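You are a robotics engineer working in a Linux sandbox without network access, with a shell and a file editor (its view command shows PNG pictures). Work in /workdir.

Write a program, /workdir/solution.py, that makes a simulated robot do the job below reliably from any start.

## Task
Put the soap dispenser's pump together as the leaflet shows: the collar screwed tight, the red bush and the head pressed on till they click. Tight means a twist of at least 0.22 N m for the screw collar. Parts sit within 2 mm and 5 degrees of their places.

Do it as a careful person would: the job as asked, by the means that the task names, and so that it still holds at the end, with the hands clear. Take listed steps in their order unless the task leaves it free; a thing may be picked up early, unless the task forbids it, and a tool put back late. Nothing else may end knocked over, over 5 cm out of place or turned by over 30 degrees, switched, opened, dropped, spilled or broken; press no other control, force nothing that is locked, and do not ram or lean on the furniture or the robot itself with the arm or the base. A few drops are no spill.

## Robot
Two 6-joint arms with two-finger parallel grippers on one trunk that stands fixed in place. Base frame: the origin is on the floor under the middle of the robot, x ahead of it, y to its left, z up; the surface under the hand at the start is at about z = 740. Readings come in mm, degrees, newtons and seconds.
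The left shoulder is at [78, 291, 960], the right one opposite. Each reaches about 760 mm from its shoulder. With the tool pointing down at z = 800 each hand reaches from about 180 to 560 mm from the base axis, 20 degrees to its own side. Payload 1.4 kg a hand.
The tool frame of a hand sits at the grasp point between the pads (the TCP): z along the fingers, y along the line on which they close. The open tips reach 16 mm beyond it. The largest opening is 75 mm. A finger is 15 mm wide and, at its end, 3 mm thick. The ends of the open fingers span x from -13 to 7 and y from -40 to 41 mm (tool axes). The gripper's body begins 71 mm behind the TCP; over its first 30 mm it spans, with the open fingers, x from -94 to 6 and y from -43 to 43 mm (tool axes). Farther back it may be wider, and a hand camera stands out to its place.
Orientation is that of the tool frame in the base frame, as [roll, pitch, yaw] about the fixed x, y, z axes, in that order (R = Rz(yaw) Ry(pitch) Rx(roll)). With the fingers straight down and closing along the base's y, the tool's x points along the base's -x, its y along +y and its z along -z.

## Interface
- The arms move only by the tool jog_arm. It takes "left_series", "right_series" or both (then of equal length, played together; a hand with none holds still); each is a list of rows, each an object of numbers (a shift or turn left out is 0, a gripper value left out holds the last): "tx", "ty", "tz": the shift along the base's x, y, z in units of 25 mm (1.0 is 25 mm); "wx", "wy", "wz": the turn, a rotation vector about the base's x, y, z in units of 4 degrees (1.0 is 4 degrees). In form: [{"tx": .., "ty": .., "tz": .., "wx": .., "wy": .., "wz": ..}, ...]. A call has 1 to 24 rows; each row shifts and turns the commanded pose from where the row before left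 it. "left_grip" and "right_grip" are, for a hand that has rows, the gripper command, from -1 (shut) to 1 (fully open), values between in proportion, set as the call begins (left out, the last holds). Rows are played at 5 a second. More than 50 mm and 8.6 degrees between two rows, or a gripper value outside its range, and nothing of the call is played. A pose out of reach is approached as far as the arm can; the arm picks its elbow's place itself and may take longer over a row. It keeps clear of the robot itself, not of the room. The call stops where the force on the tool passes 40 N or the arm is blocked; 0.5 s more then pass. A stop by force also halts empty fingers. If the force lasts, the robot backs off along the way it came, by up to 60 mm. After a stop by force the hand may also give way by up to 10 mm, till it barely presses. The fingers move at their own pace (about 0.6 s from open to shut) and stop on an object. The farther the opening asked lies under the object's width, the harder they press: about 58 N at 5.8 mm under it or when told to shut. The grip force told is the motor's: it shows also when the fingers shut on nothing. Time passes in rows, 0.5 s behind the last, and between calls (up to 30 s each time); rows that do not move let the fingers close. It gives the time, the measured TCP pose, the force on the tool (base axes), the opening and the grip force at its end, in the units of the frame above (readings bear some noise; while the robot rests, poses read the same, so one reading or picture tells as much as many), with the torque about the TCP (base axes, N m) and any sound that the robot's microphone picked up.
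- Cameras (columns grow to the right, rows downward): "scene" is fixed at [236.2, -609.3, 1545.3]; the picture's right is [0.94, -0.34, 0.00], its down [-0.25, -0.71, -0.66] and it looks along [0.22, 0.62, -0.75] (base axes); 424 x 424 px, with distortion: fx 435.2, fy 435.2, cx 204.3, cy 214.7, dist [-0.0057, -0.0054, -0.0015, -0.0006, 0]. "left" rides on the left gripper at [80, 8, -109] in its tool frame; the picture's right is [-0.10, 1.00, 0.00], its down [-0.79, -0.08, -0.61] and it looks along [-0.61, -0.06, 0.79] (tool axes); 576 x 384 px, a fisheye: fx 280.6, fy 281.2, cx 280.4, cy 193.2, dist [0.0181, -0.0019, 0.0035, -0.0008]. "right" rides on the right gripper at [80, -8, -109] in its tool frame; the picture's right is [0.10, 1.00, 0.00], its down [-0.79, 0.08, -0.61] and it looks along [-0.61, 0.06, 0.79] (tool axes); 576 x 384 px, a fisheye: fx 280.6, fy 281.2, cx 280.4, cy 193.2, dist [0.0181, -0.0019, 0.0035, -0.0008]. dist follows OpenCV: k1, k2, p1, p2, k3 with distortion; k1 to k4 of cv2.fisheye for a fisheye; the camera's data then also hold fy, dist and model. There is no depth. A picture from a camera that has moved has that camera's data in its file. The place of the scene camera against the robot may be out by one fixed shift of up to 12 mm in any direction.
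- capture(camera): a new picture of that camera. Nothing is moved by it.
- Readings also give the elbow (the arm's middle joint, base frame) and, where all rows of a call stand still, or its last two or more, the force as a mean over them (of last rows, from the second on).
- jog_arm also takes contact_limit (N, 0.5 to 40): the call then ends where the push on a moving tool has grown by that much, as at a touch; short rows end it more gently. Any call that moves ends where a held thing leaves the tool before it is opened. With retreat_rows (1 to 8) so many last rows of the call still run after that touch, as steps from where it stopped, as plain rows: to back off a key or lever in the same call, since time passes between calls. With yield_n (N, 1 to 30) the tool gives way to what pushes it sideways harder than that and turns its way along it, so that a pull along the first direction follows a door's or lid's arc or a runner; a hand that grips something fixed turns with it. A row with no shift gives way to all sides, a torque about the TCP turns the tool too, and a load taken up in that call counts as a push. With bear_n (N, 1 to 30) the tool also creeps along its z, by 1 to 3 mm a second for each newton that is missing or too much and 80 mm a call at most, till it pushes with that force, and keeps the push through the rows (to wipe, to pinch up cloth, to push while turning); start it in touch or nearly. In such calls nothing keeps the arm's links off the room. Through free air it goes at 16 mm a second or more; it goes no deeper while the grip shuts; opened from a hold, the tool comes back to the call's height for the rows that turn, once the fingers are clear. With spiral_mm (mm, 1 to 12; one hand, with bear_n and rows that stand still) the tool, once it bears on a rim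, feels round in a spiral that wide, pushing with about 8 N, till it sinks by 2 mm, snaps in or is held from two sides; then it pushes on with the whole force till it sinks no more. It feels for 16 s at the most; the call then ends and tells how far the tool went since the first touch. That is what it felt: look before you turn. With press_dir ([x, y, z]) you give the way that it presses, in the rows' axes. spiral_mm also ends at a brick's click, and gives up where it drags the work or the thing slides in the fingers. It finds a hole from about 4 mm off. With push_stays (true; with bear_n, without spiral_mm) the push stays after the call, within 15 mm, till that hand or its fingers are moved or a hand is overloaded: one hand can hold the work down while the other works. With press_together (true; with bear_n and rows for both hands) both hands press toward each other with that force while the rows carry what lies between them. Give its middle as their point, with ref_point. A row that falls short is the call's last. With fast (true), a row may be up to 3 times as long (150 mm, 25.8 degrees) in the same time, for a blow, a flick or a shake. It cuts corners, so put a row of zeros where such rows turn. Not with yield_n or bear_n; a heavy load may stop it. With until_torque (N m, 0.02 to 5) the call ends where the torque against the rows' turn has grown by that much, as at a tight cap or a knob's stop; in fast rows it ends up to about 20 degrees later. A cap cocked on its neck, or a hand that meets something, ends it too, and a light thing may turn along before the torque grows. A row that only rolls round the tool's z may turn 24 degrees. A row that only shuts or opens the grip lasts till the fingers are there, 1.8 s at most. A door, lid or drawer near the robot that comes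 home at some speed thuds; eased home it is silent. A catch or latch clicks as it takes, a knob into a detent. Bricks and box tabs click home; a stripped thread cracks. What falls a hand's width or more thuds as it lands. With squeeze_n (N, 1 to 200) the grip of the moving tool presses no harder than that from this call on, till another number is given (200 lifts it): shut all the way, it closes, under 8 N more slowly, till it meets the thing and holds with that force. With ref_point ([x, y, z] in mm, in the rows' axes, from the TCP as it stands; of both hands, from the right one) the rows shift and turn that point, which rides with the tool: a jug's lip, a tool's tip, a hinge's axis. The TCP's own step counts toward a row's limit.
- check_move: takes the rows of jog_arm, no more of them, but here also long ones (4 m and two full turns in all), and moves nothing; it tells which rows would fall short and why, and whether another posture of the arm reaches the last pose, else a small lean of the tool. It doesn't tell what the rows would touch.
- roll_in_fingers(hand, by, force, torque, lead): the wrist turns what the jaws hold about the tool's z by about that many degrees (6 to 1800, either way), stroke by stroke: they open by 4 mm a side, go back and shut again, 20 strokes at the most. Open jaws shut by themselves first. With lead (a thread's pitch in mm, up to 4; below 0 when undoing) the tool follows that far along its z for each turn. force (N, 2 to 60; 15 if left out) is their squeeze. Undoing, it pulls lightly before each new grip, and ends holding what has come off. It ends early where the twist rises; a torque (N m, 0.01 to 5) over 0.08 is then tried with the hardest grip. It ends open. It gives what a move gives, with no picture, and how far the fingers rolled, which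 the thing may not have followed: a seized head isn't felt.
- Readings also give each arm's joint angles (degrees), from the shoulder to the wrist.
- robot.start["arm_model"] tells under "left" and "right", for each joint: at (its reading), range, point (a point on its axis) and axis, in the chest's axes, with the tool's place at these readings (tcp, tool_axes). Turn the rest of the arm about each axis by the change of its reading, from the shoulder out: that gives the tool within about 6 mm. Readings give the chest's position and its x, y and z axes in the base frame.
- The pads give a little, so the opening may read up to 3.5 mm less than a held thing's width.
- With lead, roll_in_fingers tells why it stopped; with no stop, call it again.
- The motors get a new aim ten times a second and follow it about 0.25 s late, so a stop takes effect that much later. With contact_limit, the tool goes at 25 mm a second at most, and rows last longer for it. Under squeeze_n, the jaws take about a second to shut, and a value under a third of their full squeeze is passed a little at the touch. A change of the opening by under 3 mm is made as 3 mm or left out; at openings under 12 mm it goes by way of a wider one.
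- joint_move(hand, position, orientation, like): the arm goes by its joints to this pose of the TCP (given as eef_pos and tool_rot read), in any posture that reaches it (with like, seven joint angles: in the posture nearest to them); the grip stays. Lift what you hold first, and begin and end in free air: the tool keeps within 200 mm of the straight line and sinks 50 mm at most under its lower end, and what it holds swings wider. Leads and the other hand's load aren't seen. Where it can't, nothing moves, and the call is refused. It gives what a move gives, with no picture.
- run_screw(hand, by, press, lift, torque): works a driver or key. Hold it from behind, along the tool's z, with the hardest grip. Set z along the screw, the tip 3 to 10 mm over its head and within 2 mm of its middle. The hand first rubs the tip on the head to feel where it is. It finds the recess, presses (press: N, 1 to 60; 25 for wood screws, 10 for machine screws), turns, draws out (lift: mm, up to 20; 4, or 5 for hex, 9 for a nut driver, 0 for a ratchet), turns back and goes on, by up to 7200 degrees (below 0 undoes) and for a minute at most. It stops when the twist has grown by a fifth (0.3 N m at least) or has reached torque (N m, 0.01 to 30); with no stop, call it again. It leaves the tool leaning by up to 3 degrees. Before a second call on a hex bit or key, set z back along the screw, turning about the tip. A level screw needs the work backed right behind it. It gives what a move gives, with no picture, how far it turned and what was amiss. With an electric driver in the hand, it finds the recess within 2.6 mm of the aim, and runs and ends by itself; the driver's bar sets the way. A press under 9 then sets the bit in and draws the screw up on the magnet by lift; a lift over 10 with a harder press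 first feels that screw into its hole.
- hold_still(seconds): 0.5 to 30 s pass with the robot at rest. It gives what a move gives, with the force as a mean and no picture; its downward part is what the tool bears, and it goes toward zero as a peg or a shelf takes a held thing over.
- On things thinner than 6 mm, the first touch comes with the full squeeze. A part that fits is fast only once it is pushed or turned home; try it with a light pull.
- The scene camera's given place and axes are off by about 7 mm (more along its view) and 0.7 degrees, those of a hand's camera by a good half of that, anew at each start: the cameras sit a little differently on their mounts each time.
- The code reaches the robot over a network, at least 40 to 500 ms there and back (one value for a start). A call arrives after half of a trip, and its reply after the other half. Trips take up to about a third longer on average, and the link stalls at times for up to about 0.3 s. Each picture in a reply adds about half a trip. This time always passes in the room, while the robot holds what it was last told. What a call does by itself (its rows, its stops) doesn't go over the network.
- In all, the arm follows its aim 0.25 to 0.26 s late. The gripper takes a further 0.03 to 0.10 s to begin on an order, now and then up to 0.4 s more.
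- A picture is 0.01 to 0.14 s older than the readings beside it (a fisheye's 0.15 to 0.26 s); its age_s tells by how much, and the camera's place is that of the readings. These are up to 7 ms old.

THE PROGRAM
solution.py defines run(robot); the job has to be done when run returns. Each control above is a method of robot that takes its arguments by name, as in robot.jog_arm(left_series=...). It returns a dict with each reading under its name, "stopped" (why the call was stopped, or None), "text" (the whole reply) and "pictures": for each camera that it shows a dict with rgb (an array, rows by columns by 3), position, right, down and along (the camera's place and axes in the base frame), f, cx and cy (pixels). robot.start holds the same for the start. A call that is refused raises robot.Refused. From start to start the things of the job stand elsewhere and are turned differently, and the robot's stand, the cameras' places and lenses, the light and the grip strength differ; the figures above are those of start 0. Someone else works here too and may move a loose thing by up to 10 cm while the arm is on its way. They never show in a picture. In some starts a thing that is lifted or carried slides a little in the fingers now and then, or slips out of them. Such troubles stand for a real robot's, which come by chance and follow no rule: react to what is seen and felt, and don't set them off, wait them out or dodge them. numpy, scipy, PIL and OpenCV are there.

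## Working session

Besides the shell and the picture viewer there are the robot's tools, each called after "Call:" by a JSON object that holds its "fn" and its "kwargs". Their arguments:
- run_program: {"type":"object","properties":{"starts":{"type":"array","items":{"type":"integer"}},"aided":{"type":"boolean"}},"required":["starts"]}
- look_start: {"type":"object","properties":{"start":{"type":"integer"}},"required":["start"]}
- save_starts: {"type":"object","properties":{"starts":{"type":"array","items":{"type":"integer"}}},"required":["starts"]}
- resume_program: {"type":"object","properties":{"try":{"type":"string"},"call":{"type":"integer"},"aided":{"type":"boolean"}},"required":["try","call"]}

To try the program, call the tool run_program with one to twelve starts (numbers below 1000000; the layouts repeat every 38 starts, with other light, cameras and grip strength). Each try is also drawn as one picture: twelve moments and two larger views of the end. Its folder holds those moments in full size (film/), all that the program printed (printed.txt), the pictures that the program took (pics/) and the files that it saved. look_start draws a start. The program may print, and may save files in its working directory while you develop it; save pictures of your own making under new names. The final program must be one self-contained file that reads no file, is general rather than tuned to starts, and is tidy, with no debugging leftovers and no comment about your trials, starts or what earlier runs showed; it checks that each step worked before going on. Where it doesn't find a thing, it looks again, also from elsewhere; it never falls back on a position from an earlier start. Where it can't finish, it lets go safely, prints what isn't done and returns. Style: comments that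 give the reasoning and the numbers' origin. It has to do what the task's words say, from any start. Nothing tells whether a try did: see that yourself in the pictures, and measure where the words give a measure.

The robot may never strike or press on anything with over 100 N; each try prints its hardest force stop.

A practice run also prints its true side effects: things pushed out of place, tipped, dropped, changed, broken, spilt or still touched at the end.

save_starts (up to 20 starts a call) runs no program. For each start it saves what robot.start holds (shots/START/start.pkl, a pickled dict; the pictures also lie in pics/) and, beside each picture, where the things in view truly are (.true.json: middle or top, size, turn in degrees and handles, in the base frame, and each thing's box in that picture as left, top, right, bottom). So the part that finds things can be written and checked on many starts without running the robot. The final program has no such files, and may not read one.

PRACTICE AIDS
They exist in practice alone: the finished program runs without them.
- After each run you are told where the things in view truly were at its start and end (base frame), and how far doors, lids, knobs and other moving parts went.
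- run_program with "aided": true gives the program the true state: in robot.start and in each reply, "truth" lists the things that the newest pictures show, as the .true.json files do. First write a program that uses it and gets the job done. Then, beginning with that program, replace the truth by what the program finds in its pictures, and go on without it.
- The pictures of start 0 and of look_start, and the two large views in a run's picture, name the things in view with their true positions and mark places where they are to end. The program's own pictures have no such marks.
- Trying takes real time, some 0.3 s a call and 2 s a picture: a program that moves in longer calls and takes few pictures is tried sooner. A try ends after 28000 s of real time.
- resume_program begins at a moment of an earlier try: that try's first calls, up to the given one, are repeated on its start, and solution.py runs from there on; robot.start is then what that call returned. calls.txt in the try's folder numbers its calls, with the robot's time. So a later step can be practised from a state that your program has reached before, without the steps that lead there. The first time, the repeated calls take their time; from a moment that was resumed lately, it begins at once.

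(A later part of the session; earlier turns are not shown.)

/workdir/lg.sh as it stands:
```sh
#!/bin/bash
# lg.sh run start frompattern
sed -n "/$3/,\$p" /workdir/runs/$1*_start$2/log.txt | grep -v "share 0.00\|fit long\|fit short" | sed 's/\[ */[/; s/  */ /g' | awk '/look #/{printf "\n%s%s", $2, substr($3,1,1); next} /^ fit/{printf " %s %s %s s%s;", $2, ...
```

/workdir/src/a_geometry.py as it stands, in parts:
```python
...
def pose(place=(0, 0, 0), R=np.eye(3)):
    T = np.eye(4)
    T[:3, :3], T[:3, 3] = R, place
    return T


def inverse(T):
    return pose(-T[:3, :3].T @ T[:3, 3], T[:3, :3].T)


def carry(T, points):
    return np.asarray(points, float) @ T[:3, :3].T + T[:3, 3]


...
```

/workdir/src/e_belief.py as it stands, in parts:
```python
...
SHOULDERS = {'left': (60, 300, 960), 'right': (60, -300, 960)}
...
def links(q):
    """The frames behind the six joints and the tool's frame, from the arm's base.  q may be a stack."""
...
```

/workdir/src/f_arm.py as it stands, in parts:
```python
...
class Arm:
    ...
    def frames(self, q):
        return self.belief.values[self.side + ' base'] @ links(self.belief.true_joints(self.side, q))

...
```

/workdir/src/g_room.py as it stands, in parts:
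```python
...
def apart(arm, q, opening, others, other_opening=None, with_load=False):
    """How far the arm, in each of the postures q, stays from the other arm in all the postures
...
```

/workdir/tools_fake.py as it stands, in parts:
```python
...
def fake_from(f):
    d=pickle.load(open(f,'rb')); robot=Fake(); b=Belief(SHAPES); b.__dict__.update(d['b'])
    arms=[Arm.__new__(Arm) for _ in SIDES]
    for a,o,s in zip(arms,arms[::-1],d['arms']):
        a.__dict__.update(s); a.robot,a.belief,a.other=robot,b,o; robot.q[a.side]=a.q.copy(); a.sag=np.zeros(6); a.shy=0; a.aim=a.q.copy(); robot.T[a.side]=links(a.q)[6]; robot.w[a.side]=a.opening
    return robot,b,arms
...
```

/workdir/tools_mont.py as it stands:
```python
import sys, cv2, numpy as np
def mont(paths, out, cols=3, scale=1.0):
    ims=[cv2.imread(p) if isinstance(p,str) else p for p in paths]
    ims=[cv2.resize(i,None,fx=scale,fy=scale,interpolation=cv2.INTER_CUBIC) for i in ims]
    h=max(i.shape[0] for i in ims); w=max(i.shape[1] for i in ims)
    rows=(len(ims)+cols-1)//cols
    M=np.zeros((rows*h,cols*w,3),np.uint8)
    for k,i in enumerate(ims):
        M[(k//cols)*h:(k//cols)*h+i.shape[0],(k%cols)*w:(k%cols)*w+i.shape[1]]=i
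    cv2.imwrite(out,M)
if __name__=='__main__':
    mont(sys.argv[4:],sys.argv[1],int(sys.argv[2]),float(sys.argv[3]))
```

```bash
cd /workdir && cat src/e_belief.py; ./lg.sh 046 21 "During handling" | tail -8; cat tmp/s1.py
```

```text
# ======================================================================================
# The arms' build, and the belief about where everything truly is.
# ======================================================================================

TABLE = 740.0
SIDES = ('left', 'right')
SHOULDERS = {'left': (60, 300, 960), 'right': (60, -300, 960)}
# From robot.start['arm_model']: for each joint the offset that leads to it, its axis and its
# built-in bend.  The joints are base, shoulder, elbow, wrist pitch, wrist yaw and roll.
LINKS = [((0, 0, 0), 2, 0), ((20, 0, 0), 1, 0), ((0, 0, 264), 1, -13.76),
         ((0, 0, 252.24), 1, 13.76), ((0, 0, 74), 0, 0), ((0, 0, 0), 2, 0)]
TOOL = pose((44, 0, 166.3))
# The joints' ranges, less a few degrees; the elbow is also kept off its straight position.
RANGES = np.array([(-140, 140), (-80, 110), (42, 168), (-84, 84), (-84, 84), (-113, 113)])
MOUNTS = {'left': pose((80, 8, -109), turn((-28.50, -31.35, 91.73))),
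          'right': pose((80, -8, -109), turn((-30.61, -27.72, 81.03)))}
# Half the slack between each motor and its link, measured with the hand cameras.
SLACK = np.array([0.11, 0.025, 0.0, 0.03, 0.085, 0.03])


def links(q):
    """The frames behind the six joints and the tool's frame, from the arm's base.  q may be a stack."""
    T, frames = np.eye(4), []
    for j, (offset, axis, bend) in enumerate(LINKS):
        a, u, v = np.radians(q[..., j] + bend), (axis + 1) % 3, (axis + 2) % 3
        step = np.zeros(q.shape[:-1] + (4, 4)) + pose(offset)
        step[..., u, u] = step[..., v, v] = np.cos(a)
        step[..., v, u], step[..., u, v] = np.sin(a), -np.sin(a)
        T = T @ step
        frames.append(T)
    return np.stack(frames + [T @ TOOL], -3)


def joints_for(T):
    """The joint angles for tool poses given from the arm's base; NaN where out of reach."""
    R = T[..., :3, :3]
    x, y, z = np.moveaxis(T[..., :3, 3] - R @ TOOL[:3, 3], -1, 0)
    base = np.arctan2(y, x)
    c, s = np.cos(base)[..., None], np.sin(base)[..., None]
    ahead, aside = c * R[..., 0, :] + s * R[..., 1, :], c * R[..., 1, :] - s * R[..., 0, :]
    dip = np.arctan2(ahead[..., 2], R[..., 2, 2]) % (2 * np.pi)
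    upper, fore, wrist = (LINKS[j][0][2] for j in (2, 3, 4))
    r, z = np.hypot(x, y) - LINKS[1][0][0] - wrist * np.sin(dip), z - wrist * np.cos(dip)
    cosine = (r * r + z * z - upper ** 2 - fore ** 2) / (2 * upper * fore)
    elbow = np.arccos(np.where(np.abs(cosine) < 1, cosine, np.nan))
    shoulder = np.arctan2(r, z) - np.arctan2(fore * np.sin(elbow), upper + fore * np.cos(elbow))
    q = [base, shoulder, elbow, dip - shoulder - elbow, -np.arcsin(np.clip(aside[..., 2], -1, 1)),
         np.arctan2(aside[..., 0], aside[..., 1])]
    return np.degrees(np.stack(q, -1)) - [bend for _, _, bend in LINKS]


def adjoint(T):
    """Turns a nudge of the frame T into the same motion as a nudge of the frame T is given in."""
    A = np.kron(np.eye(2), T[:3, :3])
    A[:3, 3:] = np.radians(np.cross(T[:3, 3], T[:3, :3].T).T)
    return A


def joint_levers(q):
    """The nudge of the tool for one degree of each joint."""
    frames = links(q)
    back = inverse(frames[6])
    return np.array([adjoint(back @ frames[j])[:, 3 + LINKS[j][1]] for j in range(6)]).T


def error_terms(q):
    """How an arm's 16 joint errors add to its motors' angles: six fixed offsets, the droop of the
    four loaded joints (as the sine of their link's lean), and six that wander as the arm moves."""
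    lean = np.radians(np.cumsum(q[..., 1:4], -1))
    A = np.zeros(q.shape + (16,)) + np.c_[np.eye(6), np.zeros((6, 4)), np.eye(6)]
    A[..., [1, 2, 3], [6, 7, 8]] = np.sin(lean)
    A[..., 4, 9] = -np.sin(np.radians(q[..., 4])) * np.cos(lean[..., 2])
    return A


def spread(*deviations):
    return np.diag(np.square(np.array(deviations, float)))


class Known:
    """A pose T, and by J how it is nudged by an error in each number of the belief."""

    def __init__(self, T, J):
        self.T, self.J = T, J

    def __matmul__(self, other):
        if isinstance(other, Known):
            return Known(self.T @ other.T, adjoint(inverse(other.T)) @ self.J + other.J)
        return Known(self.T @ other, adjoint(inverse(other)) @ self.J)

    def seen_from(self, other):
        return Known(inverse(other.T), -adjoint(other.T) @ other.J) @ self


class Belief:
    """One Kalman filter over the arms' errors, the cameras' mounts and the things' poses.

    The readings are several millimetres and degrees off, and the parts fit within one; so every
    picture is used to learn the arms along with the things.  A thing's pose is kept in the frame
    that it moves with: the room's, a hand's or another thing's."""

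    WANDER = np.array([0.07, 0.05, 0.05, 0.08, 0.08, 0.08])     # what the model leaves unexplained

    def __init__(self, things):
        names = [side + what for side in SIDES for what in (' base', ' mount', ' joints')] + list(things)
        ends = np.cumsum([16 if name.endswith('joints') else 6 for name in names])
        self.slots = {name: slice(a, b) for name, a, b in zip(names, np.r_[0, ends], ends)}
        self.cov = np.zeros((ends[-1], ends[-1]))
        self.values, self.frames = {}, {}
        self.motors, self.slack = {}, {side: np.zeros(6) for side in SIDES}
        # The deviations are those of the arms and mounts from one setting-up to the next.
        for side in SIDES:
            self.put(side + ' base', pose(SHOULDERS[side]), spread(8, 5, 4, 0.4, 0.9, 0.4))
            self.put(side + ' mount', MOUNTS[side], spread(2.5, 2.5, 5, 0.35, 0.35, 0.35))
            slot = self.slots[side + ' joints']
            self.values[side + ' joints'] = np.r_[np.zeros(6), 0.2, 0.1, 0.3, 0.3, np.zeros(6)]
            self.cov[slot, slot] = spread(0.8, 0.8, 0.8, 2.5, 2.5, 2.5, 0.4, 0.4, 0.4, 0.4, *self.WANDER)

    def fixed(self, T):
        return Known(T, np.zeros((6, len(self.cov))))

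    def own(self, name):
        return Known(self.values[name], np.eye(len(self.cov))[self.slots[name]])

    def put(self, name, known, noise, frame='room'):
        """Sets a pose (plain or Known) within a frame, with added noise in its own axes."""
        known, slot = known if isinstance(known, Known) else self.fixed(known), self.slots[name]
        across = known.J @ self.cov
        within = across @ known.J.T + noise
        self.cov[slot], self.cov[:, slot] = across, across.T
        self.cov[slot, slot] = within
        self.values[name], self.frames[name] = known.T, frame

    def attach(self, name, frame, noise):
        self.put(name, self.where(name).seen_from(self.where(frame)), noise, frame)

    def loosen(self, name, noise):
        self.cov[self.slots[name], self.slots[name]] += noise

    def forget(self, name):
        self.values.pop(name, None)
        self.frames.pop(name, None)

    def chain(self, name):
        """A thing's name, then those of the frames that it moves with; the last is None if it is lost."""
        return [name] if name in (*SIDES, 'room', None) else [name, *self.chain(self.frames.get(name))]

    def true_joints(self, side, q):
        return q + error_terms(q) @ self.values[side + ' joints']

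    def where(self, name):
        """The Known pose in the room of a thing, or of a hand's tool."""
        if name == 'room':
            return self.fixed(np.eye(4))
        if name not in SIDES:
            return self.where(self.frames[name]) @ self.own(name)
        q = self.true_joints(name, self.motors[name]) + self.slack[name]
        arm = self.fixed(links(q)[6])
        arm.J[:, self.slots[name + ' joints']] = joint_levers(q) @ error_terms(self.motors[name])
        return self.own(name + ' base') @ arm

    def at(self, name):
        """The same as a plain pose."""
        if name == 'room':
            return np.eye(4)
        if name not in SIDES:
            return self.at(self.frames[name]) @ self.values[name]
        return self.values[name + ' base'] @ links(self.true_joints(name, self.motors[name]) + self.slack[name])[6]

    def camera(self, side):
        return self.where(side) @ self.own(side + ' mount')

    def doubt(self, known):
        return known.J @ self.cov @ known.J.T

    def learn(self, known, info, pull):
        """Takes in a measured nudge of a Known pose, as its information and information * nudge."""
        gain = self.cov @ known.J.T @ np.linalg.inv(np.eye(6) + info @ self.doubt(known))
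        step = gain @ pull
        self.cov = self.cov - gain @ info @ known.J @ self.cov
        self.cov = (self.cov + self.cov.T) / 2
        for name, value in self.values.items():
            mine = step[self.slots[name]]
            self.values[name] = nudge(value, mine) if value.ndim == 2 else value + mine

    def move(self, side, q):
        """Takes in the motors' new angles.  The links trail them by the slack."""
        change = q - self.motors.get(side, q)
        slack = np.clip(self.slack[side] - change, -SLACK, SLACK)
        self.shake(side, 1 - np.exp(-norm(change) / 25), 0.3 * np.abs(slack - self.slack[side]))
        self.motors[side], self.slack[side] = q, slack

    def shake(self, side, share, extra=0.0):
        """Forgets a share of the arm's wandering errors."""
        end = self.slots[side + ' joints'].stop
        slot, kept = slice(end - 6, end), 1 - share
        self.values[side + ' joints'][-6:] *= kept
        self.cov[slot] *= kept
        self.cov[:, slot] *= kept
        self.cov[slot, slot] += np.diag((1 - kept ** 2) * self.WANDER ** 2 + extra ** 2)
 look(arm, landmarks(arm.belief), views[-1])
 pickle.dump(dict(grey=arm.grey,side=arm.side,names=names,camera=b.camera(arm.side).T,things={n:b.at(n) for n in SHAPES if n in b.values},tools={a.side:(a.tool,a.opening) for a in (arm,arm.other)},tru
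 return self.at(self.frames[name]) @ self.values[name]
 return self.at(self.frames[name]) @ self.values[name]
KeyError: 'bottle'

time 551.7768557071686 calls 244 cpu 114.464436002

"station choice and grips with the bottle at the station"
exec(open('/workdir/tmp/cache.py').read())
from tools_truth import truth
for s in range(int(sys.argv[1]),38,2):
    robot,b,arms=fake_world(s); t0=time.time(); print(s,end=' ')
    for t in truth(s).values():
        n=tname(t)
        if n not in b.values and n in SHAPES: b.put(n,pose([*t['centre'][:2],740]),spread(1,1,1,1,1,1))
    log=lambda *a:print(a[1],'%.0f'%a[2],np.round(a[3],1),end='; ')
    try: spot=choose_station(arms)
    except Trouble as e: print(e); continue
    if spot is None: print('STAY',end=' ')
    else: b.put('bottle',pose([*spot,740]),0)
    log=lambda *a:0
    for n in [n for n in SEATS if n in b.values]:
        try: g=choose_grip(arms,n); print('%.0f'%g.cost,end=' ')
        except Trouble as e: print(n,'NONE',end=' ')
        b.forget(n)
    print('%.0fs'%(time.time()-t0),flush=True)
```

```bash
cd /workdir && python3 - <<'E'
from tools_mont import mont
import glob,cv2,numpy as np
p=sorted(glob.glob('runs/046_start1/film/*'))
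ims=[cv2.imread(x) for x in p[9:11]]; print(ims[0].shape)
ims=[cv2.resize(i[40:340,100:424],None,fx=2.6,fy=2.6,interpolation=cv2.INTER_CUBIC) for i in ims]
cv2.imwrite('tmp/m.png',np.hstack([(255*(i/255.)**.6).astype(np.uint8) for i in ims]))
E
grep -n "" runs/046_start1/calls.txt | sed -n 505,530p | tr '\n' ' '; grep -n "^left -5[34]\.[0-9]* 2[89]" runs/046_start1/forces.txt | head -8 | cut -d' ' -f1-13,20-25
```

```text
(400, 640, 3)
505:505 911.8 s jog_arm 506:506 913.2 s jog_arm 507:507 914.6 s jog_arm 508:508 916.1 s jog_arm 509:509 917.5 s jog_arm 510:510 919.0 s jog_arm 511:511 920.4 s jog_arm 512:512 921.8 s jog_arm 513:513 923.3 s jog_arm 514:514 924.6 s jog_arm 515:515 930.2 s jog_arm 516:516 932.1 s jog_arm 517:517 932.4 s capture 518:518 934.2 s jog_arm 519:519 935.4 s jog_arm 520:520 936.7 s jog_arm 521:521 939.5 s jog_arm 522:522 949.1 s jog_arm 523:523 951.6 s jog_arm 524:524 953.0 s jog_arm 525:525 954.3 s jog_arm 526:526 959.9 s jog_arm 527:527 962.1 s jog_arm 528:528 962.4 s capture 529:529 966.4 s jog_arm 530:530 973.0 s jog_arm 290:left -53.719 29.922 87.145 55.899 -32.898 -73.381 -53.6 28.644 88.665 54.039 -32.621 -71.007 -1.3 2.92 -0.12 0.11 0.07 -0.06
295:left -53.5 28.133 89.659 52.198 -32.286 -68.296 -53.334 28.09 90.608 49.93 -31.799 -63.902 2.03 -3.68 -0.14 0.02 -0.02 0.01
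296:left -53.334 28.09 90.608 49.93 -31.799 -63.902 -53.334 28.09 90.608 49.93 -31.799 -63.902 1.9 -2.95 -0.16 0.01 -0.02 0.05
297:left -53.334 28.09 90.608 49.93 -31.799 -63.902 -53.368 27.607 91.37 49.028 -31.75 -63.708 1.93 -3.61 0.12 0.02 -0.03 -0.02
313:left -53.555 29.248 88.802 54.199 -31.726 -72.677 -53.561 28.138 89.604 53.18 -31.887 -71.187 1.7 -3.1 0.6 0.03 -0.03 -0.01
314:left -53.556 29.098 88.952 54.049 -31.681 -72.527 -53.66 28.215 89.774 53.002 -31.915 -71.283 0.68 -0.38 0.73 -0.03 0.02 0.01
331:left -53.187 29.194 88.678 53.665 -31.056 -70.409 -52.985 28.589 89.423 53.053 -30.991 -69.2 1.1 -1.5 1.2 0.02 0.0 0.03
339:left -53.702 29.953 87.136 55.916 -32.87 -73.39 -53.519 28.102 89.54 52.904 -32.407 -69.467 -0.89 1.76 0.03 0.01 0.02 -0.01
```

View /workdir/tmp/m.png

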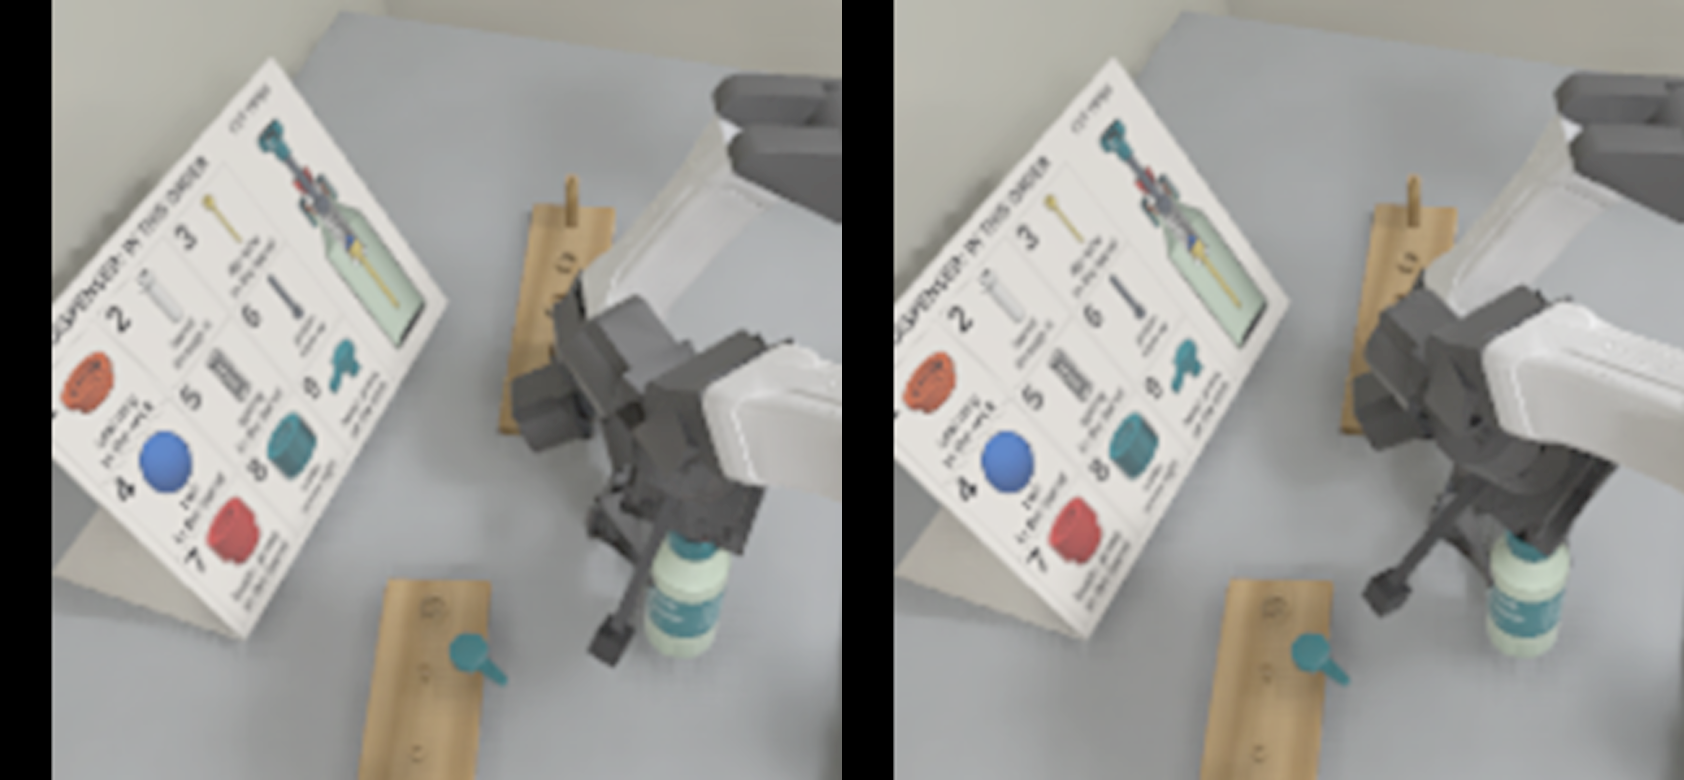

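```bash
cd /workdir && cat > tmp/t2.py <<'E'
exec(open('/workdir/tmp/t1.py').read().split("robot,b,arms=")[0])
robot,b,arms=fake_from('runs/046_start1/ck_screw.pkl'); L,Rr=arms
got=np.array([-53.5,28.13,89.66,52.2,-32.29,-68.3]); h=np.array([20.41,59.08,89.59,52.45,-69.47,65.43])
for read in (0,1):
    FL=pose(SHOULDERS['left'])@links(got) if read else L.frames(got); FR=pose(SHOULDERS['right'])@links(h) if read else Rr.frames(h)
    print('read',read)
    for k,p in ((3,(0,0,0)),(4,(0,0,0)),(4,(-72,0,0)),(6,(-44,0,-130))):
        print('  L',k,p,'in R2',carry(inverse(FR[2])@FL[k],p),'in R4',carry(inverse(FR[4])@FL[k],p),'in R6',carry(inverse(FR[6])@FL[k],p))
    print('  R cam in L2,L3,L4,L6',[carry(inverse(FL[k])@FR[6],(84,-8,-113)).round() for k in (2,3,4,6)])
print(apart(L,got[None],45,h[None],60))
E
python3 tmp/t2.py; ls exp*.py | tail -5; ls runs/04[345]*; grep -ln "check_move" exp*.py tmp/*.py
```

```text
read 0
  L 3 (0, 0, 0) in R2 [-64.63 190.74   9.14] in R4 [202.93 277.    96.  ] in R6 [293.13 -65.23 -70.3 ]
  L 4 (0, 0, 0) in R2 [-16.18 177.28  63.43] in R4 [169.98 211.7  107.23] in R6 [220.01 -63.32 -59.07]
  L 4 (-72, 0, 0) in R2 [-39.01 109.09  66.9 ] in R4 [158.45 205.35  36.44] in R6 [ 209.35  -55.6  -129.86]
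  L 6 (-44, 0, -130) in R2 [-10.07 177.06  99.22] in R4 [138.88 194.21 113.87] in R6 [190.92 -42.66 -52.43]
  R cam in L2,L3,L4,L6 [array([149.,  44., 409.]), array([-79.,  44., 202.]), array([-79., -34., 131.]), array([-39., -86., -36.])]
read 1
  L 3 (0, 0, 0) in R2 [-75.36 188.39  24.59] in R4 [177.91 285.95  94.09] in R6 [290.03 -42.9  -72.21]
  L 4 (0, 0, 0) in R2 [-26.27 176.03  78.56] in R4 [148.32 219.15 105.9 ] in R6 [216.98 -43.77 -60.4 ]
  L 4 (-72, 0, 0) in R2 [-49.01 107.91  83.65] in R4 [134.5  212.83  35.53] in R6 [ 205.48  -33.83 -130.77]
  L 6 (-44, 0, -130) in R2 [-19.06 176.28 114.14] in R4 [118.67 199.63 113.48] in R6 [186.9  -24.92 -52.82]
  R cam in L2,L3,L4,L6 [array([148.,  27., 403.]), array([-78.,  27., 196.]), array([-78., -43., 118.]), array([-33., -88., -48.])]
[16.17]
exp5.py
exp6.py
exp7.py
exp8.py
exp9.py
runs/043_start16:
calls.txt
film
film.png
forces.txt
guard.pkl
log.txt
pics
printed.txt
solution.py

runs/044_start16:
calls.txt
film
film.png
forces.txt
guard.pkl
log.txt
pics
printed.txt
solution.py

runs/045_start16:
calls.txt
film
film.png
forces.txt
guard.pkl
log.txt
pics
printed.txt
solution.py
exp1.py
```

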